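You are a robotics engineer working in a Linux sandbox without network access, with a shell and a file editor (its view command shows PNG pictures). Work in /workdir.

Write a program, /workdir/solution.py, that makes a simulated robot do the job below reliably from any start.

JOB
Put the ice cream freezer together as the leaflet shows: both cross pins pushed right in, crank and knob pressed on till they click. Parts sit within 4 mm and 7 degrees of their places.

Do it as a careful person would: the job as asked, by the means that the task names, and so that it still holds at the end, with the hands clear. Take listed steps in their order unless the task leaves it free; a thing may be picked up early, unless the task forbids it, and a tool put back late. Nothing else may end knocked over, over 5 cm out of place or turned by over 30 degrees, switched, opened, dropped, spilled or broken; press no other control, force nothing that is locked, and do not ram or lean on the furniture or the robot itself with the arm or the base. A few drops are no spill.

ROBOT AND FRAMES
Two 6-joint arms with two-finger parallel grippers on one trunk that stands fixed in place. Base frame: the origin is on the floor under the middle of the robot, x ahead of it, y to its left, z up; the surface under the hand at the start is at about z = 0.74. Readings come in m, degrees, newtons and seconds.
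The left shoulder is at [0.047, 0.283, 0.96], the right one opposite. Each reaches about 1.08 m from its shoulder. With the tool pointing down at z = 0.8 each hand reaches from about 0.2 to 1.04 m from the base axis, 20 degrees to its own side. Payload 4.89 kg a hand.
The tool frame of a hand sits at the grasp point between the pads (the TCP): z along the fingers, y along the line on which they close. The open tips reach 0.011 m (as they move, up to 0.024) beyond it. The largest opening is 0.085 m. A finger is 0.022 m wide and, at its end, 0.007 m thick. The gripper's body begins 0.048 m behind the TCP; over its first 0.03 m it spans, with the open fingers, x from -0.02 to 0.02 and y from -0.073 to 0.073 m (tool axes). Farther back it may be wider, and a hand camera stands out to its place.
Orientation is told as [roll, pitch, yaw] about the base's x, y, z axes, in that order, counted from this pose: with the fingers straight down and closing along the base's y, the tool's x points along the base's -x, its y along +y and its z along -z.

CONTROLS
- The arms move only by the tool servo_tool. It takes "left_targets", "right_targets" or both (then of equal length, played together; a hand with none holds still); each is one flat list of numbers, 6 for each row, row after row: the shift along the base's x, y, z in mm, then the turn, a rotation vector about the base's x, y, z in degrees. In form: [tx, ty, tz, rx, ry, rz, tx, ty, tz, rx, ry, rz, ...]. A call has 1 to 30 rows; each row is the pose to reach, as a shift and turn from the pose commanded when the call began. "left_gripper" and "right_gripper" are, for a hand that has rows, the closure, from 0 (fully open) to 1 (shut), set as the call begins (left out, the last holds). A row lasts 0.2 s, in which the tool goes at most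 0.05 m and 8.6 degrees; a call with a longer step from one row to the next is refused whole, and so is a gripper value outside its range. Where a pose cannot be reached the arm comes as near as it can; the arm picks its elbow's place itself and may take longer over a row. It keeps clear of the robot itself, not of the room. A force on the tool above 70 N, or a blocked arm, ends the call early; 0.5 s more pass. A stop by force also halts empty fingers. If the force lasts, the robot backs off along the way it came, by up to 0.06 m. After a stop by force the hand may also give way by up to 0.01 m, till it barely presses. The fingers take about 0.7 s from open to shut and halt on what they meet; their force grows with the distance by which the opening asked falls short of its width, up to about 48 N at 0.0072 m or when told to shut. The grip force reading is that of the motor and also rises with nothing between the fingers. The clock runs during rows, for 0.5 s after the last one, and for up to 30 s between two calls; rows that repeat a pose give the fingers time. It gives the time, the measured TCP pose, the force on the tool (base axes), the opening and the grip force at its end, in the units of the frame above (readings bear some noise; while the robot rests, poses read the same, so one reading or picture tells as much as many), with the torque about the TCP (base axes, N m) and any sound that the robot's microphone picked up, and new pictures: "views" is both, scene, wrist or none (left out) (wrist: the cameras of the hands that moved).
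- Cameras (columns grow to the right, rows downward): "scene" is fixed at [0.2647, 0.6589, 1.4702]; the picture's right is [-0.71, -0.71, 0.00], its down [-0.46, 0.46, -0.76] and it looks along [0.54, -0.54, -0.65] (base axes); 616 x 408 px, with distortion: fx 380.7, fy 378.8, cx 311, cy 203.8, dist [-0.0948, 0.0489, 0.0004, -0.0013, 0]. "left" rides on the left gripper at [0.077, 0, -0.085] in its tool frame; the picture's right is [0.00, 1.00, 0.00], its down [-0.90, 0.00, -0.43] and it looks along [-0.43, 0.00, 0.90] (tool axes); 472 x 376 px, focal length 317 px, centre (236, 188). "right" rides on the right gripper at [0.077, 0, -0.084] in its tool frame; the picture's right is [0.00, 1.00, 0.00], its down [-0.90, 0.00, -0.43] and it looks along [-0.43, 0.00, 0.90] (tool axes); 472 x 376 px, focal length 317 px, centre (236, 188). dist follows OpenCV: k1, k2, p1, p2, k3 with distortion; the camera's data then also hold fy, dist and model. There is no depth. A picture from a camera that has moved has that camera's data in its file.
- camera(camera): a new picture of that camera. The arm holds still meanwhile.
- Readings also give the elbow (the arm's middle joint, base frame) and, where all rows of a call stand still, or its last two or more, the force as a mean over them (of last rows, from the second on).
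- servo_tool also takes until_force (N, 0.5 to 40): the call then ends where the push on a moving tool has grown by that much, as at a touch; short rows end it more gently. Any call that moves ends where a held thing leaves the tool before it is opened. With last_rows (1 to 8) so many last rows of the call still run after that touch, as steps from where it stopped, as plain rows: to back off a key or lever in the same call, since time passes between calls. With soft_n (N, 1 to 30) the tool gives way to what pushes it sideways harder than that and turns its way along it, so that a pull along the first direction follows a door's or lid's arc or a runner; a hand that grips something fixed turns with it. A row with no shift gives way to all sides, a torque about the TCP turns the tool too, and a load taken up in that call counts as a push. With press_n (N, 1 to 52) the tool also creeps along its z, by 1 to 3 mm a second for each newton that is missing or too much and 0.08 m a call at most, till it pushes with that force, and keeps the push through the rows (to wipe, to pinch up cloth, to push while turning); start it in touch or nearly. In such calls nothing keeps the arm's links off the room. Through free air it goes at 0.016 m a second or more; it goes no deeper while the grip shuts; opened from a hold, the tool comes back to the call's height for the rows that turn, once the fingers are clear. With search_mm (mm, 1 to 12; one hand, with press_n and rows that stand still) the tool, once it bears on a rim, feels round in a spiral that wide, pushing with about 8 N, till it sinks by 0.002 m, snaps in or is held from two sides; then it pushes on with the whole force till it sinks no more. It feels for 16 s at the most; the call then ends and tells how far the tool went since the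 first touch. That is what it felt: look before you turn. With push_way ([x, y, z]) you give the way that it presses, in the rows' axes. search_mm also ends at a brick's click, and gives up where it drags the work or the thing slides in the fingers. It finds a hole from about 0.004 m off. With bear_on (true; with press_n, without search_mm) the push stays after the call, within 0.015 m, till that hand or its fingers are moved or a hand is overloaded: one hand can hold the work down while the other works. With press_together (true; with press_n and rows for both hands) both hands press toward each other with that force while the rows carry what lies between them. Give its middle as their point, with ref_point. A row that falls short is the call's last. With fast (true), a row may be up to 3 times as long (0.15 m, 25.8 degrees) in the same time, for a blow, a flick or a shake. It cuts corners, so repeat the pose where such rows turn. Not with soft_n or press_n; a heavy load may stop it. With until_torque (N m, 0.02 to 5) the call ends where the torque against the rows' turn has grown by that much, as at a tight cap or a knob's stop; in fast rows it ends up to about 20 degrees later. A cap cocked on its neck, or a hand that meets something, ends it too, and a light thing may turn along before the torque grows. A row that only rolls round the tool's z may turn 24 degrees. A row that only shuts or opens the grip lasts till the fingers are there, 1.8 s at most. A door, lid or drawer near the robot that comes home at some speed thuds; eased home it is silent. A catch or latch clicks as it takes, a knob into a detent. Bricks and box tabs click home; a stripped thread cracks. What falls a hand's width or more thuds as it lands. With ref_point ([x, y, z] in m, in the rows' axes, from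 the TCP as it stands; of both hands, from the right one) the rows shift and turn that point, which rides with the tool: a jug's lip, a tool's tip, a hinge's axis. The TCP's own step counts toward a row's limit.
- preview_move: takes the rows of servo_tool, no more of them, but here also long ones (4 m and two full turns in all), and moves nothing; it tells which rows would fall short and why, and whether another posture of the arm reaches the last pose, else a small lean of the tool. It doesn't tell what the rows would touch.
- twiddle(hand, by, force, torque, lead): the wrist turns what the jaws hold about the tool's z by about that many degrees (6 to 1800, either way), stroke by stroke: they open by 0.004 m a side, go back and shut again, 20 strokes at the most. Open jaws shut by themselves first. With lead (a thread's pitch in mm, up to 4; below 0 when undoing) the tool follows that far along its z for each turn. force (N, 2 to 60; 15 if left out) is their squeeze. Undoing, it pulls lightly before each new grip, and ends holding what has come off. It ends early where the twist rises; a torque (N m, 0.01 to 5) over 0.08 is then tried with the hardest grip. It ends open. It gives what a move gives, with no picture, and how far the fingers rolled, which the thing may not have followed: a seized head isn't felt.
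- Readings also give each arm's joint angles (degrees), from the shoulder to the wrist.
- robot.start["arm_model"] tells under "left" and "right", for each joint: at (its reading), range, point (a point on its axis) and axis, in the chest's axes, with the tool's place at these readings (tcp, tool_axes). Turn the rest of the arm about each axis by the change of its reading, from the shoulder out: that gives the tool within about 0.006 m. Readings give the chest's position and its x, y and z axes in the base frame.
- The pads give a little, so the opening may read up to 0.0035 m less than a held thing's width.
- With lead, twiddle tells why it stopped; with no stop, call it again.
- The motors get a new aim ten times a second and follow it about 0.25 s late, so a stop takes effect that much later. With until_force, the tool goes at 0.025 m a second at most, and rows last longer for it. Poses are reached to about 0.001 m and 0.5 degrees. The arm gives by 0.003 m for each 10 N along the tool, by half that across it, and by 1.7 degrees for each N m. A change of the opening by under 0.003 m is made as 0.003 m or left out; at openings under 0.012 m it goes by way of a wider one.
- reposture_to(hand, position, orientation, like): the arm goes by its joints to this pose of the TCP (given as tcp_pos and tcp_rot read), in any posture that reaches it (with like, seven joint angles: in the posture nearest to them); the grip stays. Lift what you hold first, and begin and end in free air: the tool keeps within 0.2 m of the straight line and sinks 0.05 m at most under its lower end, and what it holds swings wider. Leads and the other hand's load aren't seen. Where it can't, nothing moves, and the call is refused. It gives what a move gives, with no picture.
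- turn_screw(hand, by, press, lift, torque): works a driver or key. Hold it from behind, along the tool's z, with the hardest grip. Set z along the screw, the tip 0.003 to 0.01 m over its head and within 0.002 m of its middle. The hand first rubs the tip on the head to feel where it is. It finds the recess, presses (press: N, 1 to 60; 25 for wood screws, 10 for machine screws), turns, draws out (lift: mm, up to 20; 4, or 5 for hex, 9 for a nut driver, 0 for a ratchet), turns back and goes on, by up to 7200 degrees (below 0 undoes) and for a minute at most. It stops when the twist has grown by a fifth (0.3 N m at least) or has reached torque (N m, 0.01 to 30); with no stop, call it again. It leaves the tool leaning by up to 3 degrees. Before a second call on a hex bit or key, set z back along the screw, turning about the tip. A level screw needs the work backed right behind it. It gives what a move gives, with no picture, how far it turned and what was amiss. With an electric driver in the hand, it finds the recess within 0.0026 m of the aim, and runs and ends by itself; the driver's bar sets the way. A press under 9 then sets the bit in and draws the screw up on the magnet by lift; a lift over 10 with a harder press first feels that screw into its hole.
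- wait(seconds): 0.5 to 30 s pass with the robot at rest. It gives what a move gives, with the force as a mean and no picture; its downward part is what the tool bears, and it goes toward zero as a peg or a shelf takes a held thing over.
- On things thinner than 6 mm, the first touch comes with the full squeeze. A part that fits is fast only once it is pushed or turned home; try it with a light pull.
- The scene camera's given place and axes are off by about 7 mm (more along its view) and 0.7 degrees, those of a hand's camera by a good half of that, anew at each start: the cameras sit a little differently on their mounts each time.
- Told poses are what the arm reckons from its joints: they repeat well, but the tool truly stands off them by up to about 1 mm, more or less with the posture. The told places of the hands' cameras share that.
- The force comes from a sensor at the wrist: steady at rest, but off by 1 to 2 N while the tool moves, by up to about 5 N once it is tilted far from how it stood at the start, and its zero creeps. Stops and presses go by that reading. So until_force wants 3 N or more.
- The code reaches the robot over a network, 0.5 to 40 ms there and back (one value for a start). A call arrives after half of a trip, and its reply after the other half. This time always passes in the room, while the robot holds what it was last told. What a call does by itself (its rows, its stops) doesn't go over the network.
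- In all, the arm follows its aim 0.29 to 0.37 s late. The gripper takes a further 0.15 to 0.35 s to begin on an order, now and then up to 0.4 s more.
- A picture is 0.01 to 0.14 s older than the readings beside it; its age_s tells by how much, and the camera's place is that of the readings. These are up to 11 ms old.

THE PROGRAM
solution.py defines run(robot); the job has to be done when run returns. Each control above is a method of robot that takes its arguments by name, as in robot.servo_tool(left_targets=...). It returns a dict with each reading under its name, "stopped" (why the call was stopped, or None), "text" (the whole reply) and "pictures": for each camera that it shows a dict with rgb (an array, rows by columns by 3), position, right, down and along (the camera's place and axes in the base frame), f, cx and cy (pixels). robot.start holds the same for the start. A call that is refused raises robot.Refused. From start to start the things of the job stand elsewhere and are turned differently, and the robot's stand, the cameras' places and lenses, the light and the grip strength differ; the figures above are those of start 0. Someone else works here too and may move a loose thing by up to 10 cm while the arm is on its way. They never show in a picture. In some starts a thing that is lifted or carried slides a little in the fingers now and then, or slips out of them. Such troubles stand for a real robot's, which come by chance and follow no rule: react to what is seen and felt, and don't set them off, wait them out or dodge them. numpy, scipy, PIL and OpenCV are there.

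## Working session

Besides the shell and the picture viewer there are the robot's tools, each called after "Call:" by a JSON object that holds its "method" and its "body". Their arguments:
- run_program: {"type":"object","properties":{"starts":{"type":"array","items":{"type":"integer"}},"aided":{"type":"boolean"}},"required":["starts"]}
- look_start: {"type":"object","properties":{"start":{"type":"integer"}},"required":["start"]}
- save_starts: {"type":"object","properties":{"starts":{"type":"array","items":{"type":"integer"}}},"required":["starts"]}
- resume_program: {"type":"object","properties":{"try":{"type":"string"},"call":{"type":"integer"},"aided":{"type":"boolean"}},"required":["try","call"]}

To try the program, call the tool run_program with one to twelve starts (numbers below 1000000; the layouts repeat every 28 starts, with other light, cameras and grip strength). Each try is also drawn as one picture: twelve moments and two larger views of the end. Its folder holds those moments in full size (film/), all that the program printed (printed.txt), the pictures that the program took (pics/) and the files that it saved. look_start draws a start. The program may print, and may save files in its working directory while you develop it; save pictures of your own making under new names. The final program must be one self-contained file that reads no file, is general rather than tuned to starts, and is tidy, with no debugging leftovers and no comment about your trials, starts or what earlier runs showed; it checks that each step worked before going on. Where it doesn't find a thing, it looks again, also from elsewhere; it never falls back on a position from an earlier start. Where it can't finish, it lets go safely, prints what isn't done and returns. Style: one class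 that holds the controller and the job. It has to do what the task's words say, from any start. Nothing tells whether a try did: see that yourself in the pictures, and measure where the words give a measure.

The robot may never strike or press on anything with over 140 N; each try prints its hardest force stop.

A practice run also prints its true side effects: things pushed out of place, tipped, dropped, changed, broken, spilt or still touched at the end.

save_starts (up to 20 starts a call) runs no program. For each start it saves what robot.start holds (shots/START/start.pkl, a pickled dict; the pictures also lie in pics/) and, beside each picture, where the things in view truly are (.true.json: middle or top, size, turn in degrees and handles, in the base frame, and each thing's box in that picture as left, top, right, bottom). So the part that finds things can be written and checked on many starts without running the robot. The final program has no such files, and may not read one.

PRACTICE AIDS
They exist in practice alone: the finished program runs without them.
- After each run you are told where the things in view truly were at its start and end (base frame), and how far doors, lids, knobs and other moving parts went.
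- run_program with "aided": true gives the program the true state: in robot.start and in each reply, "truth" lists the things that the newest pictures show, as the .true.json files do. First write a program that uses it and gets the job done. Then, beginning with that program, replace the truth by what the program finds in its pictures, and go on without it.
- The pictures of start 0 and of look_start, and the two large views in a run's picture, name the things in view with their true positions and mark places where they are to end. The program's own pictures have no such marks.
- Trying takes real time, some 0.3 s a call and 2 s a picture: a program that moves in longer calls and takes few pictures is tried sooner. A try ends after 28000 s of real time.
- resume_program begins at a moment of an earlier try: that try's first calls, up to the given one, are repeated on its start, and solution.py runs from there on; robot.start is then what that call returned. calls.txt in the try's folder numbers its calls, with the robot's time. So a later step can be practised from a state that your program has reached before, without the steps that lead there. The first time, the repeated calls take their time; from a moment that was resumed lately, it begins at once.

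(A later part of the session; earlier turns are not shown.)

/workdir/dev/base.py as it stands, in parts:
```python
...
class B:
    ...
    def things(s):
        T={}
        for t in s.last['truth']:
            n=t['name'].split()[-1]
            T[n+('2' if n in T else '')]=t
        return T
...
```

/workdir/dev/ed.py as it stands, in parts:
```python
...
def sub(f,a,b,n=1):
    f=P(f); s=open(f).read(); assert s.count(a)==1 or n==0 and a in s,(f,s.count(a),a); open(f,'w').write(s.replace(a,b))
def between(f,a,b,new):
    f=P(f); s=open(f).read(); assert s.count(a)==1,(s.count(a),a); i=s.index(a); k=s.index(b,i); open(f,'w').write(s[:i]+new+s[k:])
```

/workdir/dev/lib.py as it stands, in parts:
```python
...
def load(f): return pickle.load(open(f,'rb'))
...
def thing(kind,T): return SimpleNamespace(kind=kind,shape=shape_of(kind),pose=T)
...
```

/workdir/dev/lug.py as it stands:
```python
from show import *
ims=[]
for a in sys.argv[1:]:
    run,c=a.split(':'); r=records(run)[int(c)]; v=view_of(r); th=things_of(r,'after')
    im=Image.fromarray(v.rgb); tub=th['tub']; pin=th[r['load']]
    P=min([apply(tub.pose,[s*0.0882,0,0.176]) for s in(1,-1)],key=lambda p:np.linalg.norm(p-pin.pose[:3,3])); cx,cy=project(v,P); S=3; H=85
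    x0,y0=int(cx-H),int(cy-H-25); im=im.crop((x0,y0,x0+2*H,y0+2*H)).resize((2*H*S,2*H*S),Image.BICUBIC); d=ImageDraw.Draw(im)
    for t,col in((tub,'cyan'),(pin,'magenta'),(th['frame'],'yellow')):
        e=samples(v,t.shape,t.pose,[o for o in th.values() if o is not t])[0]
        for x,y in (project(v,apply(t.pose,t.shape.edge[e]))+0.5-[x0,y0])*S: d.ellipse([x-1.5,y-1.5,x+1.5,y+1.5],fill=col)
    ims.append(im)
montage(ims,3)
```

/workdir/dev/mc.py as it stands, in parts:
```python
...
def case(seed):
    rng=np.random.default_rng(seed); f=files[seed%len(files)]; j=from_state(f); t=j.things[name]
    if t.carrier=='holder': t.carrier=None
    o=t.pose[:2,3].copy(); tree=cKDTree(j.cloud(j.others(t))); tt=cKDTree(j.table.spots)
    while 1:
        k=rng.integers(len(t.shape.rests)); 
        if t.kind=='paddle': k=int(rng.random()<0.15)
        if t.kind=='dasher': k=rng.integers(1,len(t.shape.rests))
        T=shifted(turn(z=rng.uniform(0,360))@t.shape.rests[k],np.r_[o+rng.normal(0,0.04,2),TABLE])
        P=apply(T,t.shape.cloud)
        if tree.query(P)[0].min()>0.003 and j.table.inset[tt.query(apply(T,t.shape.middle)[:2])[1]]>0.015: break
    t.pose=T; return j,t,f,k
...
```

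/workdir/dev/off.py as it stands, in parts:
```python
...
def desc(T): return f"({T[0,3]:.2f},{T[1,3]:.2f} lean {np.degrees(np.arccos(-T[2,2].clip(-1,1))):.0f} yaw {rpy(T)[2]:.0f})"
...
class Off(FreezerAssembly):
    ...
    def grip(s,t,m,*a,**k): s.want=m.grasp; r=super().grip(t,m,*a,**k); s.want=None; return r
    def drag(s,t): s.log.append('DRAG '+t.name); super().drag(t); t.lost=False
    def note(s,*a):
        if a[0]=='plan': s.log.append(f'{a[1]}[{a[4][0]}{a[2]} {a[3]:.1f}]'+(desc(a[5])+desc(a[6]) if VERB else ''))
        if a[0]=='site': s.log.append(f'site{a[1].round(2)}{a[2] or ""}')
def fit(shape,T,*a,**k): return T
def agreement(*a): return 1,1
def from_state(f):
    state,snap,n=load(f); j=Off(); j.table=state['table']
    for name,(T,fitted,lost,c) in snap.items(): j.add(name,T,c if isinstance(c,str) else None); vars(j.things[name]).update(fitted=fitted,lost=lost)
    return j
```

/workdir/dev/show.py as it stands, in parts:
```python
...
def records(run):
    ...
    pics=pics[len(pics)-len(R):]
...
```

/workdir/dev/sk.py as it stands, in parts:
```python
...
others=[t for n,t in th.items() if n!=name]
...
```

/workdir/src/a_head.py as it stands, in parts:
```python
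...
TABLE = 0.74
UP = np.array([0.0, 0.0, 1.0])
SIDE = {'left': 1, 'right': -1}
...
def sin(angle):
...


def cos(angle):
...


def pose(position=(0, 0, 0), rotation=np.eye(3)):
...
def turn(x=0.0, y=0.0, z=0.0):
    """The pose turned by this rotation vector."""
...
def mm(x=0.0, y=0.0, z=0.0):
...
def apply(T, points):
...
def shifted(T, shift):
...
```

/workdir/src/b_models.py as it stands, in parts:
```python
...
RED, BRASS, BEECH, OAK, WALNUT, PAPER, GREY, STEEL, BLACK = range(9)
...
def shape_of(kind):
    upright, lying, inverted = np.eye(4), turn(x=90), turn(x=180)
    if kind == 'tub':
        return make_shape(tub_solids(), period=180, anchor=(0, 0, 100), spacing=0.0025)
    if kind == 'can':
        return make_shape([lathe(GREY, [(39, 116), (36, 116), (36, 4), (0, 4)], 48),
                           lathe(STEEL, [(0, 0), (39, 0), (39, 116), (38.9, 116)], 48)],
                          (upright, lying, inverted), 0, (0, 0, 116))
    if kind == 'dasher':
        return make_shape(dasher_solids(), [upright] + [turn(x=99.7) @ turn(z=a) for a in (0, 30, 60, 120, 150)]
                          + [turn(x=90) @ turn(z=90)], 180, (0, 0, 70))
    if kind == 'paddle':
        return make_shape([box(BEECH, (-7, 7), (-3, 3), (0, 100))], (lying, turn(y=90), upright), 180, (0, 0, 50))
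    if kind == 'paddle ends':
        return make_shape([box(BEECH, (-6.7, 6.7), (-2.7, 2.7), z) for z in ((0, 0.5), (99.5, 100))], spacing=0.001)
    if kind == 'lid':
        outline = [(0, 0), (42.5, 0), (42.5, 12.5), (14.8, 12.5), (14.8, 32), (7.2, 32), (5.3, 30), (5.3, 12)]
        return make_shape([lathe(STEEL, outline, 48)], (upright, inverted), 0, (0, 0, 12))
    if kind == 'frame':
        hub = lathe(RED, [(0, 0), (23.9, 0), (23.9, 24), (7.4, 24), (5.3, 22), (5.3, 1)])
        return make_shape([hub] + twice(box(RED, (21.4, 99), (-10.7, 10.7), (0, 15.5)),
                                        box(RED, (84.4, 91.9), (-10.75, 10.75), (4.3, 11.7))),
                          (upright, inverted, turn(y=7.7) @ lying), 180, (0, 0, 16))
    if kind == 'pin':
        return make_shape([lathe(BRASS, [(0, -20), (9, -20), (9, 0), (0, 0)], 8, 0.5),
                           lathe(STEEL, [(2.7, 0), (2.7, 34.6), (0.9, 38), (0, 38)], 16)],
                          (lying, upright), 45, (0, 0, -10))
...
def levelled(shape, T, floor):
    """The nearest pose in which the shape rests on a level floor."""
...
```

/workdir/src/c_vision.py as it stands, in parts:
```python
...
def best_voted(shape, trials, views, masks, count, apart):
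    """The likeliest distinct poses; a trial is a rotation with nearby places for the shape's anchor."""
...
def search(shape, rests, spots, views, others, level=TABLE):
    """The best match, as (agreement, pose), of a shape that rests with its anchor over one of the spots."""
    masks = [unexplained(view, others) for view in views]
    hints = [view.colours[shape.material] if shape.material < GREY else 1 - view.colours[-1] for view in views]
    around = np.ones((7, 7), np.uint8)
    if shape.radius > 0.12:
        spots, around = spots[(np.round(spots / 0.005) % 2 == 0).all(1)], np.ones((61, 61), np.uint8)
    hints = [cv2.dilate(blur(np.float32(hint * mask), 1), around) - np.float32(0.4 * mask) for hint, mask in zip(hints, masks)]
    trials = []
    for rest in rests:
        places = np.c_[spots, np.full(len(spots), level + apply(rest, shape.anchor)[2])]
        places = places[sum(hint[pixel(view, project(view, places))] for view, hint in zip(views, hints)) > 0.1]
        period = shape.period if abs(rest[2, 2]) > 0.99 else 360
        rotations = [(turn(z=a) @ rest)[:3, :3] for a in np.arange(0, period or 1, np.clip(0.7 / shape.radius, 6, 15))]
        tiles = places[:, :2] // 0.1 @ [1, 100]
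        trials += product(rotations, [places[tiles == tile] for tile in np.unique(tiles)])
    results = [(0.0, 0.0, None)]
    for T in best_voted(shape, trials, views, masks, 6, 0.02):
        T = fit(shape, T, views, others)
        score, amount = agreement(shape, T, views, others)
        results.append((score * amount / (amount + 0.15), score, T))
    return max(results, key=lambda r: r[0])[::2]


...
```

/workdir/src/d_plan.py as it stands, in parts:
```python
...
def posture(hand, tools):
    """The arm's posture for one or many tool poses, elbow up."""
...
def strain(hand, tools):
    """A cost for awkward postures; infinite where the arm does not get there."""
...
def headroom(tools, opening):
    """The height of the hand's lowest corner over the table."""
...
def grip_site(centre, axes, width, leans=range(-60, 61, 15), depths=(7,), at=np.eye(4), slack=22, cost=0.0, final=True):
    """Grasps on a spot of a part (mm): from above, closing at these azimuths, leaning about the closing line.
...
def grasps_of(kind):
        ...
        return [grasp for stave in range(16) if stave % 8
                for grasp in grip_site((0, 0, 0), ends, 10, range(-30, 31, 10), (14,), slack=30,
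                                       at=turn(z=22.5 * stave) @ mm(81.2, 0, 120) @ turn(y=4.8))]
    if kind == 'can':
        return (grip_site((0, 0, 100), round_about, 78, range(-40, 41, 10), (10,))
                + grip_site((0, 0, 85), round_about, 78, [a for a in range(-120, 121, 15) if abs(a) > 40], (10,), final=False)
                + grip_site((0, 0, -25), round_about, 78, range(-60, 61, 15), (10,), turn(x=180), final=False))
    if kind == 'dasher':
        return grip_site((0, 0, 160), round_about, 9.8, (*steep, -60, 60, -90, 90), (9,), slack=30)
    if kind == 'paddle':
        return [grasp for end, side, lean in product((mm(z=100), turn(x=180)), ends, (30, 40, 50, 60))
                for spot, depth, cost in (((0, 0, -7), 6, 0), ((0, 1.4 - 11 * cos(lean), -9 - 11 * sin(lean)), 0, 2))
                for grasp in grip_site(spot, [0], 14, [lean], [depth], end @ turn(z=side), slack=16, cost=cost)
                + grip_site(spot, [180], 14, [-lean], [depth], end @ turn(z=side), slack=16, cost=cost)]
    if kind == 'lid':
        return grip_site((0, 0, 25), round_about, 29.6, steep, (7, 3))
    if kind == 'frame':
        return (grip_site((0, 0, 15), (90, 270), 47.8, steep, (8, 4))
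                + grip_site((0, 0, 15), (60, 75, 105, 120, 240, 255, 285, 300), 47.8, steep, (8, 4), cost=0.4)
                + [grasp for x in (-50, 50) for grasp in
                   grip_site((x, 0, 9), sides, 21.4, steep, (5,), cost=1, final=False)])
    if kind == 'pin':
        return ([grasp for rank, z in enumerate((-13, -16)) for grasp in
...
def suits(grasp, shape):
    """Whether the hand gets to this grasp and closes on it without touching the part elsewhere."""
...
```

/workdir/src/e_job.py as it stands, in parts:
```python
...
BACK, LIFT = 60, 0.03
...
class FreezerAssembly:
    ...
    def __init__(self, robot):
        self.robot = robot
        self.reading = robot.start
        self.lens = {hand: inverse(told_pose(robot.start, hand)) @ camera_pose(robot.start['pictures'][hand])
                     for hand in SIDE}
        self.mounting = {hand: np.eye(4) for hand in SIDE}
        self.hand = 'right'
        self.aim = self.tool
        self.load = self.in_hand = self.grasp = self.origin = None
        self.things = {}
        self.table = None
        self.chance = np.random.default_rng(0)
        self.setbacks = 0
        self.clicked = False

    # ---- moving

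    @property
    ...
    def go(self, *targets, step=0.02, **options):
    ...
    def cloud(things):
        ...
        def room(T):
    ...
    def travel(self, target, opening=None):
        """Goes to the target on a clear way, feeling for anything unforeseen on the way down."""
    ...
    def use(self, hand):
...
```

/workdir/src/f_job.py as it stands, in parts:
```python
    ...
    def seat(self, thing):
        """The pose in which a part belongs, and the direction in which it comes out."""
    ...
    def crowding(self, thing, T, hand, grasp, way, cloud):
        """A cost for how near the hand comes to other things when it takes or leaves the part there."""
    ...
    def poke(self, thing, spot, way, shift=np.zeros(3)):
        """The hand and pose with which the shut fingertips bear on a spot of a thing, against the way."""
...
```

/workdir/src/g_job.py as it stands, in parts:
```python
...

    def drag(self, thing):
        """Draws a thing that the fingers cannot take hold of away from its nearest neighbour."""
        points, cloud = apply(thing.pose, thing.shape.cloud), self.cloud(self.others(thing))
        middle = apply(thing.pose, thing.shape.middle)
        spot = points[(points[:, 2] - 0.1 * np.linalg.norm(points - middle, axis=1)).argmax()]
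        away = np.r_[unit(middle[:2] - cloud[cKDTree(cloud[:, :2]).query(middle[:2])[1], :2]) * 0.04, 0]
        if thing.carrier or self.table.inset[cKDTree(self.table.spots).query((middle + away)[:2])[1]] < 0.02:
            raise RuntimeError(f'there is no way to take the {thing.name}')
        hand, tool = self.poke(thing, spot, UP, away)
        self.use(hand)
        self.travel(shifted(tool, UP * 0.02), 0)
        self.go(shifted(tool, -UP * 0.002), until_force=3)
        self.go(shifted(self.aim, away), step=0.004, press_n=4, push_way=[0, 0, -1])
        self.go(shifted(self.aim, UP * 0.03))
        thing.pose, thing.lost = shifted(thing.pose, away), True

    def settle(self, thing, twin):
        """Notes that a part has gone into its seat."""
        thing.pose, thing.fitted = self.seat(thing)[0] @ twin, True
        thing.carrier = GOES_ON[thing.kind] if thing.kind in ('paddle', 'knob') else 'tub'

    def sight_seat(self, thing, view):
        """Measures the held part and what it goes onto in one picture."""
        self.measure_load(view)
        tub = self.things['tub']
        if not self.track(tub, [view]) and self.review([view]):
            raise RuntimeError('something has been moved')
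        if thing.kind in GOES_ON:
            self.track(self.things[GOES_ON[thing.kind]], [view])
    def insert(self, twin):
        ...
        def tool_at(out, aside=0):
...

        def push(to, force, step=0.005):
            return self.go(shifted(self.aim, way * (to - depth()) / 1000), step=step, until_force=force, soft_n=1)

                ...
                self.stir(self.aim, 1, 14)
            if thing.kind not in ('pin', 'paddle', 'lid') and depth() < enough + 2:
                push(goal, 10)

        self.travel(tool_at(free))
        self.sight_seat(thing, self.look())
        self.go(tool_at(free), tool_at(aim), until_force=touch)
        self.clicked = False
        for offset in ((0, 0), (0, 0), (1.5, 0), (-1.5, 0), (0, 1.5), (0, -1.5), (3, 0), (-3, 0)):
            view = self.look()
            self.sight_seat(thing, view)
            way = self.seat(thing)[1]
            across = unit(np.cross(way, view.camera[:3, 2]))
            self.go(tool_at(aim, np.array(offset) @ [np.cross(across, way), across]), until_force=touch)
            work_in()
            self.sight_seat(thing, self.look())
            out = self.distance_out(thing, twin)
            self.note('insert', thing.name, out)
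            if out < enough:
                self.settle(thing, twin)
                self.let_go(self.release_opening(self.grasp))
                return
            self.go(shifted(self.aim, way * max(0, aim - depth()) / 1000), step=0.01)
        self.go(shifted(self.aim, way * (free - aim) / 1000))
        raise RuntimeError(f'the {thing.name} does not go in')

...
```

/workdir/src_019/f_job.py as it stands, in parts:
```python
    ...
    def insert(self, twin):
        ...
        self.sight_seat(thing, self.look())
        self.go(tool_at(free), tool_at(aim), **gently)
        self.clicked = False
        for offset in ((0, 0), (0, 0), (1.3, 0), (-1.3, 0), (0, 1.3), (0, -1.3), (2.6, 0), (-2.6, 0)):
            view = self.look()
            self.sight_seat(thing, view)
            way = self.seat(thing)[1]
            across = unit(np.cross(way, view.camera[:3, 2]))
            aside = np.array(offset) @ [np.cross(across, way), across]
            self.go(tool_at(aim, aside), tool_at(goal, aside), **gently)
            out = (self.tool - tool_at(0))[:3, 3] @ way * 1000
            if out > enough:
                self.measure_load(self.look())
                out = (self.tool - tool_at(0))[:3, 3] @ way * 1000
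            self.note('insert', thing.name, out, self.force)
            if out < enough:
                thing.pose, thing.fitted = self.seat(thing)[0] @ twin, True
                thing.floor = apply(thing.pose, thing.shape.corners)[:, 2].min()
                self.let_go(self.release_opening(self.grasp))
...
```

View /workdir/dev/v.png

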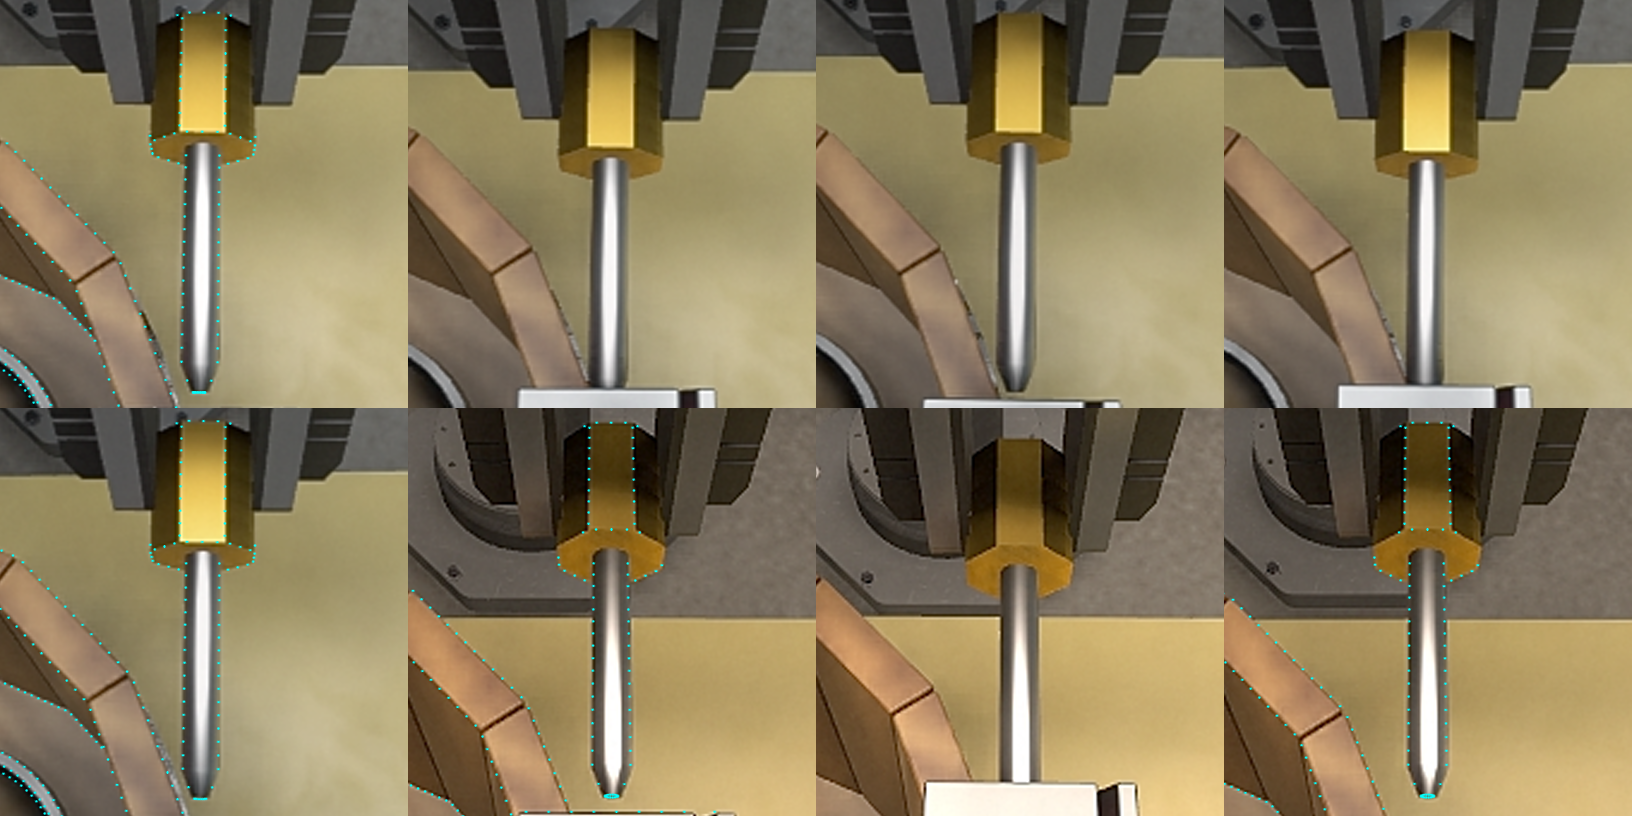

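```bash
cd /workdir/dev && sed -i '1a from PIL import ImageDraw' lug.py && python lug.py 029_start52:202 029_start53:270 029_start53:334 029_start54:$(grep -B6 "insert pin 1" ../runs/029_start54/log.txt | grep -m1 -E "^[0-9]+ track tub" | cut -d' ' -f1) 029_start55:$(grep -B6 "insert pin 1" ../runs/029_start55/log.txt | grep -m1 -E "^[0-9]+ track tub" | cut -d' ' -f1) 029_start56:$(grep -B6 "insert pin 2" ../runs/029_start56/log.txt | grep -m1 -E "^[0-9]+ track tub" | cut -d' ' -f1) && echo done
```

```text
Traceback (most recent call last):
  File "/workdir/dev/lug.py", line 13, in <module>
    montage(ims,3)
    ~~~~~~~^^^^^^^
  File "/workdir/dev/lib.py", line 34, in montage
    ims=[Image.open(f) if isinstance(f,str) else Image.fromarray(f) for f in ims]
                                                 ~~~~~~~~~~~~~~~^^^
TypeError: a bytes-like object is required, not 'Image'
```

```bash
cd /workdir/dev && sed -i 's/ims.append(im)/ims.append(np.array(im))/' lug.py && python lug.py 029_start52:202 029_start53:270 029_start53:334 029_start54:$(grep -B6 "insert pin 1" ../runs/029_start54/log.txt | grep -m1 -E "^[0-9]+ track tub" | cut -d' ' -f1) 029_start55:$(grep -B6 "insert pin 1" ../runs/029_start55/log.txt | grep -m1 -E "^[0-9]+ track tub" | cut -d' ' -f1) 029_start56:$(grep -B6 "insert pin 2" ../runs/029_start56/log.txt | grep -m1 -E "^[0-9]+ track tub" | cut -d' ' -f1) && echo done
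```

```text
done
```

View /workdir/dev/v.png

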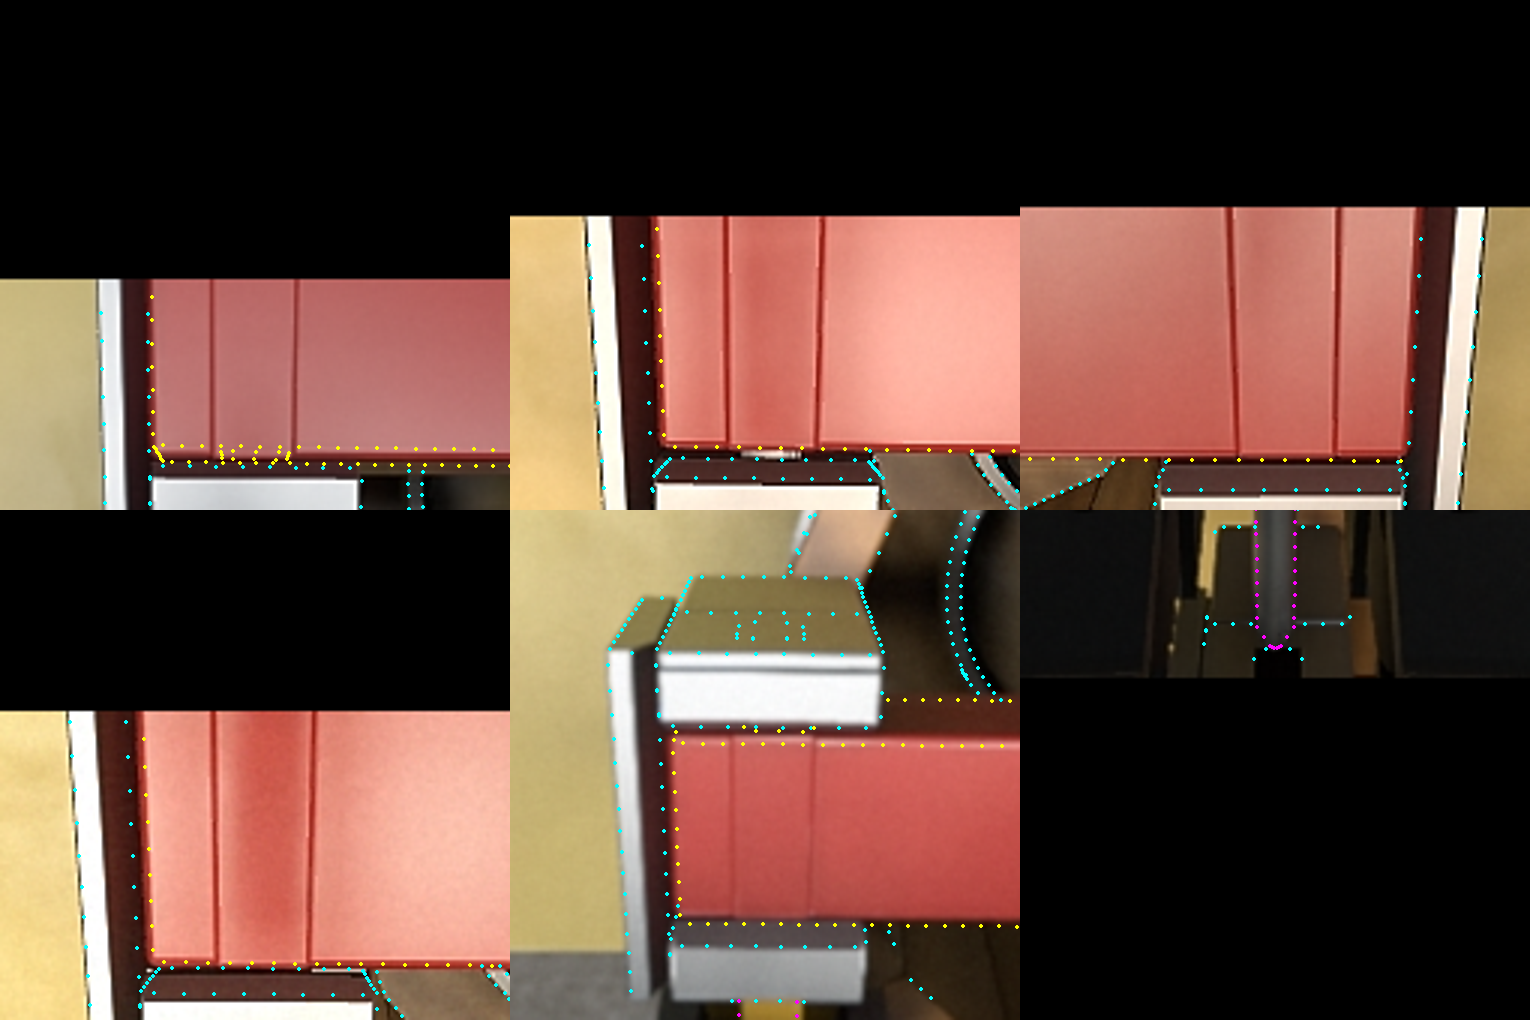

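```bash
cd /workdir/dev && cat > tip.py <<'EOF'
from show import *
import re
for d in sys.argv[1:]:
    d=os.path.basename(d); R=records(d); L=open(f'../runs/{d}/log.txt').read()
    for c,n,out in re.findall(r'(\d+) insert (pin \d) (\S+)',L):
        s=''
        for cc in (max(k for k in R if k<int(c)),int(c)):
            a=R[cc]['after']; seat=a['tub'][0]@mm(88.2*(-1 if n[-1]=='1' else 1),-20.5,166.3)@turn(x=-90)
            tip=apply(a[n][0],[0,0,0.038]); o=(tip-seat[:3,3])@a['tub'][0][:3,:3]*1000; ax=np.degrees(a[n][0][:3,2]@a['tub'][0][:3,:3])
            s+=f'  | lat {o[0]:+.1f} up {o[2]:+.1f} in {o[1]:+.1f} ang {ax[0]:+.1f} {ax[2]:+.1f}'
        print(d,c,n,out,s)
EOF
python tip.py ../runs/028_start4[1248] ../runs/029_start5[1-7]
```

```text
028_start41 232 pin 1 0.10   | lat +0.2 up -0.1 in -4.0 ang +0.3 +0.1  | lat +0.0 up -0.0 in +38.0 ang +0.0 -0.0
028_start41 254 pin 2 0.04   | lat +0.3 up -0.6 in -4.5 ang -0.0 +0.1  | lat +0.0 up +0.0 in +38.0 ang +0.0 +0.0
028_start42 217 pin 1 0.52   | lat -0.8 up -0.4 in -3.6 ang -0.2 +0.2  | lat -0.0 up -0.0 in +38.0 ang -0.0 -0.0
028_start42 239 pin 2 0.77   | lat +0.5 up +0.6 in -4.3 ang +0.2 +0.3  | lat -0.0 up -0.0 in +38.0 ang -0.0 -0.0
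028_start44 197 pin 1 -0.33   | lat -1.1 up -0.4 in -2.8 ang +0.3 +0.1  | lat -0.0 up +0.0 in +38.0 ang -0.0 -0.0
028_start44 220 pin 2 1.25   | lat +0.4 up +0.0 in -3.8 ang -0.3 +0.1  | lat -0.0 up +0.0 in +38.0 ang -0.0 -0.0
028_start48 395 pin 1 0.74   | lat +0.5 up -0.2 in -4.1 ang -0.1 -0.1  | lat -0.0 up -0.0 in +38.0 ang +0.0 -0.0
028_start48 418 pin 2 34.49   | lat +1.5 up -0.5 in -3.7 ang +0.2 -0.0  | lat +0.5 up -1.0 in +3.5 ang -0.0 -0.2
028_start48 423 pin 2 33.53   | lat +0.6 up -0.7 in -3.6 ang -0.0 -0.2  | lat +0.4 up -0.7 in +4.5 ang -0.0 -0.1
028_start48 428 pin 2 37.73   | lat +0.7 up -0.7 in -4.7 ang -0.0 -0.2  | lat +1.3 up -2.0 in +0.3 ang -0.1 -0.2
028_start48 433 pin 2 34.90   | lat +1.5 up -2.0 in -4.2 ang +0.2 -0.2  | lat +0.5 up +0.4 in +3.2 ang +0.3 -0.4
028_start48 438 pin 2 38.24   | lat +0.5 up +0.8 in -3.9 ang +0.2 -0.5  | lat +2.7 up -0.7 in -0.1 ang +0.6 -0.5
028_start48 444 pin 2 0.19   | lat +2.7 up -1.1 in -5.1 ang +0.7 -0.7  | lat +0.0 up +0.0 in +38.0 ang +0.0 -0.0
029_start51 248 pin 1 0.51   | lat -0.1 up +0.3 in -4.0 ang -0.5 -0.1  | lat +0.0 up +0.0 in +38.0 ang +0.0 +0.0
029_start51 270 pin 2 0.66   | lat +0.6 up -0.2 in -3.5 ang +0.2 -0.2  | lat +0.0 up +0.0 in +38.0 ang +0.0 +0.0
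029_start52 200 pin 1 35.49   | lat -2.3 up -0.3 in -2.8 ang +0.6 -0.2  | lat -1.2 up -0.5 in +2.6 ang +0.6 -0.3
029_start52 205 pin 1 39.06   | lat -0.7 up -0.7 in -5.2 ang +0.1 -0.3  | lat -1.4 up +0.8 in -1.0 ang -0.2 +0.2
029_start52 210 pin 1 36.67   | lat -1.2 up +0.6 in -5.3 ang -0.7 +0.1  | lat -1.2 up -1.4 in +1.4 ang +0.2 +0.1
029_start52 215 pin 1 35.11   | lat -1.2 up -1.6 in -4.8 ang -0.1 +0.1  | lat -0.9 up +1.9 in +2.9 ang +0.3 -0.0
029_start52 221 pin 1 0.61   | lat -0.6 up -0.4 in -5.2 ang -0.3 -2.4  | lat -0.0 up +0.0 in +38.0 ang -0.0 -0.0
029_start52 243 pin 2 0.75   | lat +1.0 up +0.1 in -3.7 ang -0.1 +0.3  | lat -0.0 up -0.0 in +38.0 ang -0.0 -0.0
029_start53 268 pin 1 36.56   | lat -1.0 up -0.9 in -4.4 ang +0.4 -0.3  | lat -1.4 up -0.7 in +1.5 ang -0.1 +0.2
029_start53 273 pin 1 34.32   | lat -1.2 up -0.3 in -4.5 ang -0.3 +0.1  | lat -0.5 up +0.3 in +3.7 ang +0.4 +0.1
029_start53 278 pin 1 36.42   | lat -0.7 up +0.0 in -5.5 ang +0.2 +0.1  | lat -1.4 up -1.5 in +1.6 ang +0.3 +0.2
029_start53 283 pin 1 34.39   | lat -1.6 up -1.2 in -5.2 ang +0.1 +0.1  | lat -0.8 up +0.9 in +3.7 ang +0.5 +0.1
029_start53 289 pin 1 0.06   | lat -0.9 up +1.4 in -5.7 ang +0.2 +0.1  | lat -0.0 up +0.0 in +38.0 ang -0.0 +0.0
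029_start53 332 pin 2 35.07   | lat -1.2 up -0.4 in -5.3 ang +0.1 +0.1  | lat -0.7 up -0.8 in +3.0 ang +0.6 -0.2
029_start53 337 pin 2 34.41   | lat -1.0 up -0.9 in -4.9 ang +0.1 +0.1  | lat -0.5 up -0.6 in +3.7 ang +0.6 -0.2
029_start53 342 pin 2 35.39   | lat -0.6 up -0.6 in -5.2 ang +0.2 +0.0  | lat -0.9 up -1.3 in +2.7 ang +0.5 -0.2
029_start53 347 pin 2 35.21   | lat -0.8 up -1.3 in -5.0 ang +0.2 +0.0  | lat -0.8 up +0.1 in +2.9 ang +0.7 -0.1
029_start53 353 pin 2 -0.38   | lat -0.6 up +0.6 in -5.3 ang +0.3 +0.1  | lat -0.0 up +0.0 in +38.0 ang -0.0 +0.0
029_start54 239 pin 1 0.56   | lat +1.5 up -0.6 in -3.5 ang -0.4 +0.3  | lat +0.0 up +0.0 in +38.0 ang +0.0 +0.0
029_start54 263 pin 2 1.29   | lat +0.9 up +0.5 in -3.7 ang +0.1 +0.4  | lat +0.0 up +0.0 in +38.0 ang +0.0 +0.0
029_start55 239 pin 1 -0.17   | lat +1.2 up -0.5 in -3.3 ang -0.1 +0.2  | lat +0.0 up +0.0 in +38.0 ang +0.0 -0.0
029_start55 262 pin 2 0.70   | lat +0.6 up -0.1 in -3.9 ang +0.2 +0.0  | lat +0.0 up +0.0 in +38.0 ang +0.0 -0.0
029_start56 257 pin 1 -0.14   | lat +0.7 up -0.5 in -5.0 ang -0.0 -0.1  | lat +0.0 up -0.0 in +38.0 ang -0.0 -0.0
029_start56 323 pin 2 0.49   | lat +0.3 up -0.2 in -4.4 ang +0.3 -0.1  | lat -0.0 up +0.0 in +38.0 ang -0.0 -0.0
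029_start57 201 pin 1 0.86   | lat -1.3 up +0.0 in -3.9 ang +0.4 -0.1  | lat -0.0 up -0.0 in +38.0 ang -0.0 -0.0
029_start57 264 pin 2 0.11   | lat +1.2 up -0.1 in -4.4 ang +1.0 +0.1  | lat -0.0 up -0.0 in +38.0 ang -0.0 -0.0
```

```bash
cd /workdir && cp -r src src_029 && cat dev/ed.py && cd dev && cat > e_a.py <<'EOF'
from ed import *
# search
sub('c','''    around = np.ones((7, 7), np.uint8)
    if shape.radius > 0.12:
        spots, around = spots[(np.round(spots / 0.005) % 2 == 0).all(1)], np.ones((61, 61), np.uint8)
''','''    around = np.ones((31, 31) if shape.material >= GREY else (7, 7), np.uint8)
    if shape.radius > 0.12:
        spots, around = spots[(np.round(spots / 0.005) % 2 == 0).all(1)], np.ones((61, 61), np.uint8)
''')
sub('c','best_voted(shape, trials, views, masks, 6, 0.02)','best_voted(shape, trials, views, masks, 8, 0.02)')
sub('b','(upright, lying, inverted), 0, (0, 0, 116))','(upright, lying, inverted), 0, (0, 0, 70))')
# grasps
sub('d','''        return grip_site((0, 0, 160), round_about, 9.8, (*steep, -60, 60, -90, 90), (9,), slack=30)
''','''        flat = [side * lean for lean in range(40, 151, 15) for side in (1, -1)]
        return (grip_site((0, 0, 160), round_about, 9.8, (*steep, -60, 60), (9,), slack=30)
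                + [grasp for z, width, cost in ((125, 9.8, 1), (105, 9.8, 1), (32, 9.8, 1.5), (2.3, 68, 4)) for grasp in
                   grip_site((0, 0, z), round_about, width, flat, (9,), slack=30, cost=cost, final=False)])
''')
sub('d','''                + grip_site(spot, [180], 14, [-lean], [depth], end @ turn(z=side), slack=16, cost=cost)]
''','''                + grip_site(spot, [180], 14, [-lean], [depth], end @ turn(z=side), slack=16, cost=cost)] + [
            grasp for face, z, lean in product((90, -90), (15, 50, 85), range(-45, 46, 15))
            for grasp in grip_site((0, 0, 11 * abs(sin(lean)) - 1.6), [0], 14, [lean], [0], mm(z=z) @ turn(x=face),
                                   slack=16, cost=2, final=False)
            + grip_site((0, 0, 11 * abs(sin(lean)) - 1.6), [180], 14, [lean], [0], mm(z=z) @ turn(x=face),
                        slack=16, cost=2, final=False)]
''')
EOF
python e_a.py; grep -n "def stands" -A3 ../src/f_job.py | head; cat ../build.py
```

```text
def P(f): return '/workdir/src/'+{'a':'a_head','b':'b_models','c':'c_vision','d':'d_plan','e':'e_job','f':'f_job','g':'g_job'}[f]+'.py' if len(f)==1 else f
def sub(f,a,b,n=1):
    f=P(f); s=open(f).read(); assert s.count(a)==1 or n==0 and a in s,(f,s.count(a),a); open(f,'w').write(s.replace(a,b))
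def between(f,a,b,new):
    f=P(f); s=open(f).read(); assert s.count(a)==1,(s.count(a),a); i=s.index(a); k=s.index(b,i); open(f,'w').write(s[:i]+new+s[k:])
27:    def stands(self, thing, keep_clear=(), hand=None):
28-        """Ways to set a thing down on free spots of the table, each with a cost."""
29-        shape = thing.shape
30-        spots, inset = self.table.spots[::3], self.table.inset[::3]
import glob,sys,re
src=[open(f).read().strip('\n') for f in sorted(glob.glob('/workdir/src/*.py'))]
text=''
for s in src: text+=('' if not text else '\n\n' if s.startswith('    ') else '\n\n\n')+s
text+='\n'
a=dict(x.split('=') for x in sys.argv[2:])
if sys.argv[1]=='dev':
    text+=f"RESUME={a.get('resume') and '/workdir/'+a['resume']!r}\nSTOP={a.get('stop')!r}\n"+open('/workdir/dev/wrap.py').read()
else:
    text=text.replace('    def note(self, *args):\n        pass\n\n','')
    text=re.sub(r'^ *self\.note\(.*\)\n','',text,flags=re.M).replace(", rgb=picture['rgb']",'')
compile(text,'solution.py','exec'); open('/workdir/solution.py','w').write(text); print(text.count('\n'),'lines')
```

```bash
cd /workdir/dev && cat > e_b.py <<'EOF'
from ed import *
between('d',"    if kind == 'paddle':\n        return [grasp for end","    if kind == 'lid':",'''    if kind == 'paddle':
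        by_an_end = [grasp for end, side, lean, axis in product((mm(z=100), turn(x=180)), ends, (30, 40, 50, 60), ends)
                     for spot, depth, cost in (((0, 0, -7), 6, 0), ((0, 1.4 - 11 * cos(lean), -9 - 11 * sin(lean)), 0, 2))
                     for grasp in grip_site(spot, [axis], 14, [lean * cos(axis)], [depth], end @ turn(z=side), 16, cost)]
        return by_an_end + [grasp for face, z, lean in product((90, -90), (15, 50, 85), range(-45, 46, 15))
                            for grasp in grip_site((0, 0, 11 * abs(sin(lean)) - 1.6), ends, 14, [lean], [0],
                                                   mm(z=z) @ turn(x=face), slack=16, cost=2, final=False)]
''')
between('g','    def drag(self, thing):','    def settle(','''    def drag(self, thing):
        """Draws a thing that the fingers cannot take hold of toward free room."""
        points, middle = apply(thing.pose, thing.shape.cloud), apply(thing.pose, thing.shape.middle)
        spot = points[(points[:, 2] - 0.1 * np.linalg.norm(points - middle, axis=1)).argmax()]
        neighbours, table = cKDTree(self.cloud(self.others(thing))), cKDTree(self.table.spots)
        options = []
        for angle in range(0, 360, 30):
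            shift = 0.045 * np.array([cos(angle), sin(angle), 0])
            now, *passing, then = (neighbours.query(points + share * shift)[0].min() for share in (0, 0.3, 0.6, 1))
            inset = self.table.inset[table.query((middle + shift)[:2])[1]]
            if min(*passing, then) > min(now - 0.001, 0.01) and inset > 0.03 and not thing.carrier:
                merit = min(then, 0.06) + min(inset, 0.08) - 2 * max(0, middle[0] + shift[0] - 0.82)
                options.append((merit + self.chance.uniform(0, 0.01), angle, shift))
        for _, _, shift in sorted(options, reverse=True):
            with suppress(RuntimeError):
                hand, tool = self.poke(thing, spot, UP, shift)
                break
        else:
            thing.lost = True
            raise RuntimeError(f'there is no way to take the {thing.name}')
        self.use(hand)
        self.travel(shifted(tool, UP * 0.02), 0)
        self.go(shifted(tool, -UP * 0.002), until_force=3)
        self.go(shifted(self.aim, shift), step=0.004, press_n=4, push_way=[0, 0, -1])
        self.go(shifted(self.aim, UP * 0.03))
        thing.pose, thing.lost = shifted(thing.pose, shift), True

''')
sub('g','''        self.clicked = False
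        for offset in''','''        self.clicked = False
        # The arm stops a little beside its aim; each stroke allows for what the last one showed.
        drift = level_with(1000 * (self.tool - self.aim)[:3, 3])
        for offset in''')
sub('g','''            self.go(tool_at(aim, np.array(offset) @ [np.cross(across, way), across]), until_force=touch)
''','''            aside = np.array(offset) @ [np.cross(across, way), across]
            self.go(tool_at(aim, aside - drift), until_force=touch)
''')
sub('g','''                return
            self.go(shifted(self.aim, way * max(0, aim - depth()) / 1000), step=0.01)
''','''                return
            lead = thing.shape.corners[(apply(thing.pose, thing.shape.corners) @ way).argmin()]
            miss = apply(thing.pose, lead) - apply(self.seat(thing)[0] @ twin, lead)
            drift = np.clip(drift + 0.7 * level_with(1000 * miss - aside), -2, 2)
            self.go(shifted(self.aim, way * max(0, aim - depth()) / 1000), step=0.01)
''')
sub('g','''        def push(to, force''','''        def sideways(offset):
            way = self.seat(thing)[1]
            return offset - way * (offset @ way)

        def push(to, force''')
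sub('g','level_with(','sideways(',0)
sub('g','for offset in ((0, 0), (0, 0), (1.5, 0),','for offset in ((0, 0), (0, 0), (0, 0), (1.5, 0),')
sub('off.py',"def drag(s,t): s.log.append('DRAG '+t.name); super().drag(t); t.lost=False","""def drag(s,t):
        s.log.append('DRAG '+t.name)
        try: super().drag(t)
        finally: t.lost=False
        if t.kind in('pin','paddle') and t.pose[2,:3]@t.shape.rests[0][2,:3]<0.9 and abs(t.pose[2,1])<0.9 or t.kind=='pin' and t.pose[2,2]>0.9:
            t.pose=shifted(turn(z=s.chance.uniform(0,360))@t.shape.rests[0],np.r_[apply(t.pose,t.shape.middle)[:2],TABLE]) if t.kind=='pin' else levelled(t.shape,t.pose@turn(z=90),TABLE)""")
sub('mc.py',"        if t.kind=='dasher'","        if t.kind in('lid','frame'): k=0\n        if t.kind=='dasher'")
EOF
python e_b.py; python sk.py 029_start58 can 69,71 0.25 | tail -4; python sk.py 029_start58 can 73,76,78,80,82,85,88,90,92,94 2 | tail -9; time (for n in dasher paddle_1; do echo $n; done | OMP_NUM_THREADS=1 timeout 500 xargs -P 2 -I{} sh -c 'python mc.py {} 30 > o_{}.txt 2>&1'); cat o_dasher.txt o_paddle_1.txt | cut -c1-200
```

```text
[0.59  0.565 0.856] [ 0. -0. -1.] [0.589 0.564 0.856] [0.13 2.  ]
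[0.524 0.556 0.779] [0.94 0.34 0.  ] [0.524 0.557 0.779] [0.19 2.  ]
[0.895 0.37  0.74 ] [0. 0. 1.] [0.894 0.367 0.74 ] [0.55 0.4 ]
0.580601067878274 [0.806 0.447 0.739] [-0.005  0.001  1.   ] 2.861293077468872
[0.805 0.45  0.74 ] [0. 0. 1.] [0.805 0.448 0.74 ] [0.79 3.27]
[0.805 0.45  0.856] [ 0. -0. -1.] [0.805 0.448 0.857] [0.71 3.48]
[1.149 0.136 0.779] [0.94 0.34 0.  ] [1.146 0.133 0.779] [0.09 3.51]
[ 1.24  -0.051  0.779] [0.5  0.87 0.  ] [ 1.248 -0.069  0.779] [0.19 1.63]
[1.246 0.116 0.779] [ 0.34 -0.94  0.  ] [1.276 0.122 0.779] [0.31 2.68]
[1.265 0.055 0.779] [ 0. -1.  0.] [1.297 0.047 0.779] [0.54 1.57]
[ 1.095 -0.025  0.856] [ 0. -0. -1.] [ 1.099 -0.032  0.856] [0.17 3.37]
[1.115 0.3   0.74 ] [0. 0. 1.] [1.106 0.301 0.74 ] [0.12 2.7 ]
0.7594188451637042 [0.805 0.448 0.74 ] [-0.005 -0.002  1.   ] 18.345151901245117
dasher failed 0 of 30
paddle 1 3 023_start4 rest 0 [1.04 0.33] ax [ 0. -1.  0.] ok drags 3 set() 3s 
paddle 1 7 025_start36 rest 0 [1.07 0.32] ax [ 0. -1.  0.] ok drags 3 set() 3s 
paddle 1 11 025_start40 rest 1 [1.   0.29] ax [ 0.2 -1.   0. ] ok drags 2 set() 3s 
paddle 1 15 028_start45 rest 1 [0.91 0.26] ax [-0.2 -1.   0. ] ok drags 1 set() 2s 
paddle 1 20 029_start51 rest 1 [0.75 0.19] ax [-0.3 -1.   0. ] ok drags 1 set() 2s 
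paddle 1 27 023_start0 rest 0 [1.01 0.32] ax [ 0.1 -1.   0. ] ok drags 2 set() 2s 
paddle 1 28 023_start1 rest 0 [0.84 0.32] ax [-0.9 -0.4  0. ] ok drags 1 set() 2s 
paddle 1 failed 0 of 30
real	1m13.370s
user	2m0.776s
sys	0m1.157s
```

```bash
cd /workdir/dev && cat > mkstate.py <<'EOF'
# mkstate.py RUN call : state for resuming at a picture call (hand empty)
from show import *
run,c=sys.argv[1],int(sys.argv[2]); r=records(run)[c]
f=max((f for f in glob.glob(f'/workdir/runs/{run}/state_*.pkl') if int(f.split('_')[-1][:-4])<=c),key=lambda f:int(f.split('_')[-1][:-4]))
state,_,_=load(f); state['hand']=r['hand']
pickle.dump((state,r['after'],c),open(f'/workdir/runs/{run}/state_{c}.pkl','wb')); print(f,state['current'])
EOF
python mkstate.py 029_start50 91 && cd .. && python build.py dev resume=runs/029_start50/state_91.pkl
```

```text
/workdir/runs/029_start50/state_66.pkl ('dasher',)
1911 lines
```

Call:
{"method": "resume_program", "body": {"try": "029_start50", "call": 91, "aided": true}}

```text
start 50: the program ran to its end; ended at 545 s after 107 calls; force stops 0; side effects: none; picture: runs/030_start50/film.png
truly, at the start (base frame, m): ice cream freezer tub middle [0.789, -0.019, 0.828], turned -161.0 degrees; cream can middle [0.678, 0.177, 0.798], turned -156.0 degrees; freezer dasher middle [1.005, 0.143, 0.831], turned 59.0 degrees; beech paddle middle [0.828, 0.308, 0.804], turned -62.0 degrees; beech paddle middle [0.877, 0.334, 0.804], turned -62.0 degrees; can lid middle [1.052, 0.266, 0.756], turned 84.0 degrees; crank frame middle [0.895, -0.392, 0.752], turned 4.0 degrees; cross pin middle [0.773, -0.286, 0.748], turned -170.0 degrees; cross pin middle [0.78, -0.207, 0.748], turned 163.0 degrees; freezer crank middle [0.875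, -0.217, 0.756], turned -125.0 degrees; crank knob middle [0.7, -0.232, 0.753], turned 102.0 degrees; paddle holder middle [0.853, 0.321, 0.758], turned -62.0 degrees
truly, at the end (base frame, m): ice cream freezer tub middle [0.75, 0.02, 0.828], turned -90.0 degrees; cream can middle [0.749, 0.02, 0.812], turned -112.0 degrees; freezer dasher middle [1.13, 0.07, 0.761], turned 59.0 degrees; beech paddle middle [0.826, 0.306, 0.804], turned -62.0 degrees; beech paddle middle [0.877, 0.334, 0.804], turned -62.0 degrees; can lid middle [1.052, 0.266, 0.756], turned 84.0 degrees; crank frame middle [0.895, -0.392, 0.752], turned 4.0 degrees; cross pin middle [0.773, -0.286, 0.748], turned -170.0 degrees; cross pin middle [0.78, -0.207, 0.748], turned 163.0 degrees; freezer crank middle [0.875, -0.217, 0.756], turned -125.0 degrees; crank knob middle [0.7, -0.232, 0.753], turned 102.0 degrees
Stopped (too many attempts). Not done: dasher, paddle 1, paddle 2, lid, frame, pin 1, pin 2, crank, knob.
calls 198 pics 15 t 545 cpu 104 MB 180
```

```bash
cd /workdir && cut -c1-150 runs/030_start50/log.txt | head -20; cd dev; cat > p1.py <<'EOF'
from off import *
j=from_state('../runs/029_start50/state_91.pkl'); t=j.things['dasher']; G=grasps_of('dasher'); cloud=j.cloud(j.others(t))
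rows=[]
for g in G:
    tool=t.pose@g.pose
    if tool[2,2]>-0.3 or headroom(tool,g.width)<0.001: continue
    for h in SIDE:
        rows.append((max(posture(h,T).span for T in (tool,shifted(tool,UP*LIFT))),h,g.pivot[2],desc(tool),suits(g,t.shape),float(strain(h,tool)),j.crowding(t,t.pose,h,g,None,cloud) if posture(h,tool).span<0.806 else None))
for r in sorted(rows)[:14]: print(r)
EOF
python p1.py
```

```text
91 ===== install dasher call 91 cpu 1.40
   [92] l9 g1.00 p 1046.0 112.5 979.3 r 0 -45 -30 F -2 0 -1 w0.0  
   [93] l3 u12 g1.00 p 1045.8 112.8 853.6 r 0 -45 -30 F -1 -0 -1 w0.0  
   [94] l3 u3 p 1046.6 112.3 833.2 r 0 -45 -30 F -2 0 -1 w0.0 TOUCH 
   [95] l13 p4 p 1001.6 111.8 808.3 r 0 -45 -30 F -2 -0 -1 w0.0 T-0.10 -0.19 0.20  {'the left forearm leant on something, up to 8 N': ''}
   [96] l3  p 1001.3 111.4 836.6 r 0 -45 -30 F -1 -0 -1 w0.0  {'the left forearm leant on something, up to 8 N': ''}
   [97] l11 g0.00 p 932.9 141.6 970.6 r 0 -15 -25 F -1 -0 -1 w85.3  
98 seek dasher 0.71 <1049 109 776 lean81 yaw-122>
   [99] l6 g1.00 p 1046.7 113.0 979.3 r 0 -45 -30 F -1 -0 -2 w0.0  
   [100] l3 u12 g1.00 p 1045.9 112.7 854.5 r 0 -45 -30 F -1 -0 -1 w0.0  
   [101] l3 u3 p 1045.8 112.7 832.4 r 0 -45 -30 F -2 -0 -1 w0.0  
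   [102] l13 p4 p 1001.8 113.1 807.3 r 0 -45 -30 F -1 0 -1 w0.0 T-0.12 -0.13 0.16  {'the left forearm leant on something, up to 7 N': ''}
   [103] l3  p 1001.5 113.0 835.6 r 0 -45 -30 F -1 -0 -2 w0.0  {'the left forearm leant on something, up to 7 N': ''}
   [104] l11 g0.00 p 932.0 140.4 971.2 r -0 -15 -25 F -0 0 -0 w84.8  
105 seek dasher 0.71 <1049 109 776 lean81 yaw-122>
   [106] l6 g1.00 p 1046.5 113.0 980.3 r -1 -45 -29 F -1 0 -2 w0.0  
   [107] l3 u12 g1.00 p 1046.1 112.8 854.8 r -1 -45 -29 F -1 -0 -1 w0.0  
   [108] l3 u3 p 1046.6 112.6 832.8 r -1 -45 -29 F -1 0 -1 w0.0  
   [109] l13 p4 p 1001.5 112.8 808.6 r 0 -45 -30 F -1 -0 -1 w0.0 T-0.10 -0.16 0.19  {'the left forearm leant on something, up to 11 N': ''}
   [110] l3  p 1001.6 112.4 836.0 r 0 -45 -30 F -1 -0 -2 w0.0  {'the left forearm leant on something, up to 10 N': ''}
(np.float64(0.7817106259128165), 'left', np.float64(0.0023), '(1.05,0.11 lean 48 yaw -43)', True, 2.541620469071699, inf)
(np.float64(0.7817106259128165), 'left', np.float64(0.0023), '(1.05,0.11 lean 48 yaw 137)', True, 3.5997898512528392, inf)
(np.float64(0.7832820078117974), 'left', np.float64(0.0023), '(1.04,0.11 lean 52 yaw -57)', True, 3.062709559558119, inf)
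(np.float64(0.7832820078117974), 'left', np.float64(0.0023), '(1.04,0.11 lean 52 yaw 123)', True, 3.946310506898472, inf)
(np.float64(0.7836656247621767), 'left', np.float64(0.0023), '(1.05,0.11 lean 46 yaw -26)', True, 2.398016561846364, inf)
(np.float64(0.7836656247621767), 'left', np.float64(0.0023), '(1.05,0.11 lean 46 yaw 154)', True, inf, inf)
(np.float64(0.7883218570553421), 'left', np.float64(0.0023), '(1.05,0.11 lean 48 yaw -9)', True, 2.713260477472299, inf)
(np.float64(0.7883218570553421), 'left', np.float64(0.0023), '(1.05,0.11 lean 48 yaw 171)', True, inf, inf)
(np.float64(0.7952902127757608), 'left', np.float64(0.0023), '(1.05,0.11 lean 52 yaw -175)', True, inf, inf)
(np.float64(0.7952902127757608), 'left', np.float64(0.0023), '(1.05,0.11 lean 52 yaw 5)', True, 3.671243025688054, inf)
(np.float64(0.8054288106128413), 'left', np.float64(0.032), '(1.07,0.10 lean 48 yaw -43)', np.False_, 4.445295921914216, inf)
(np.float64(0.8054288106128413), 'left', np.float64(0.032), '(1.07,0.10 lean 48 yaw 137)', np.False_, 5.509218382194848, inf)
(np.float64(0.806890534693169), 'left', np.float64(0.032), '(1.07,0.10 lean 52 yaw -57)', np.False_, inf, None)
(np.float64(0.806890534693169), 'left', np.float64(0.032), '(1.07,0.10 lean 52 yaw 123)', np.False_, inf, None)
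```

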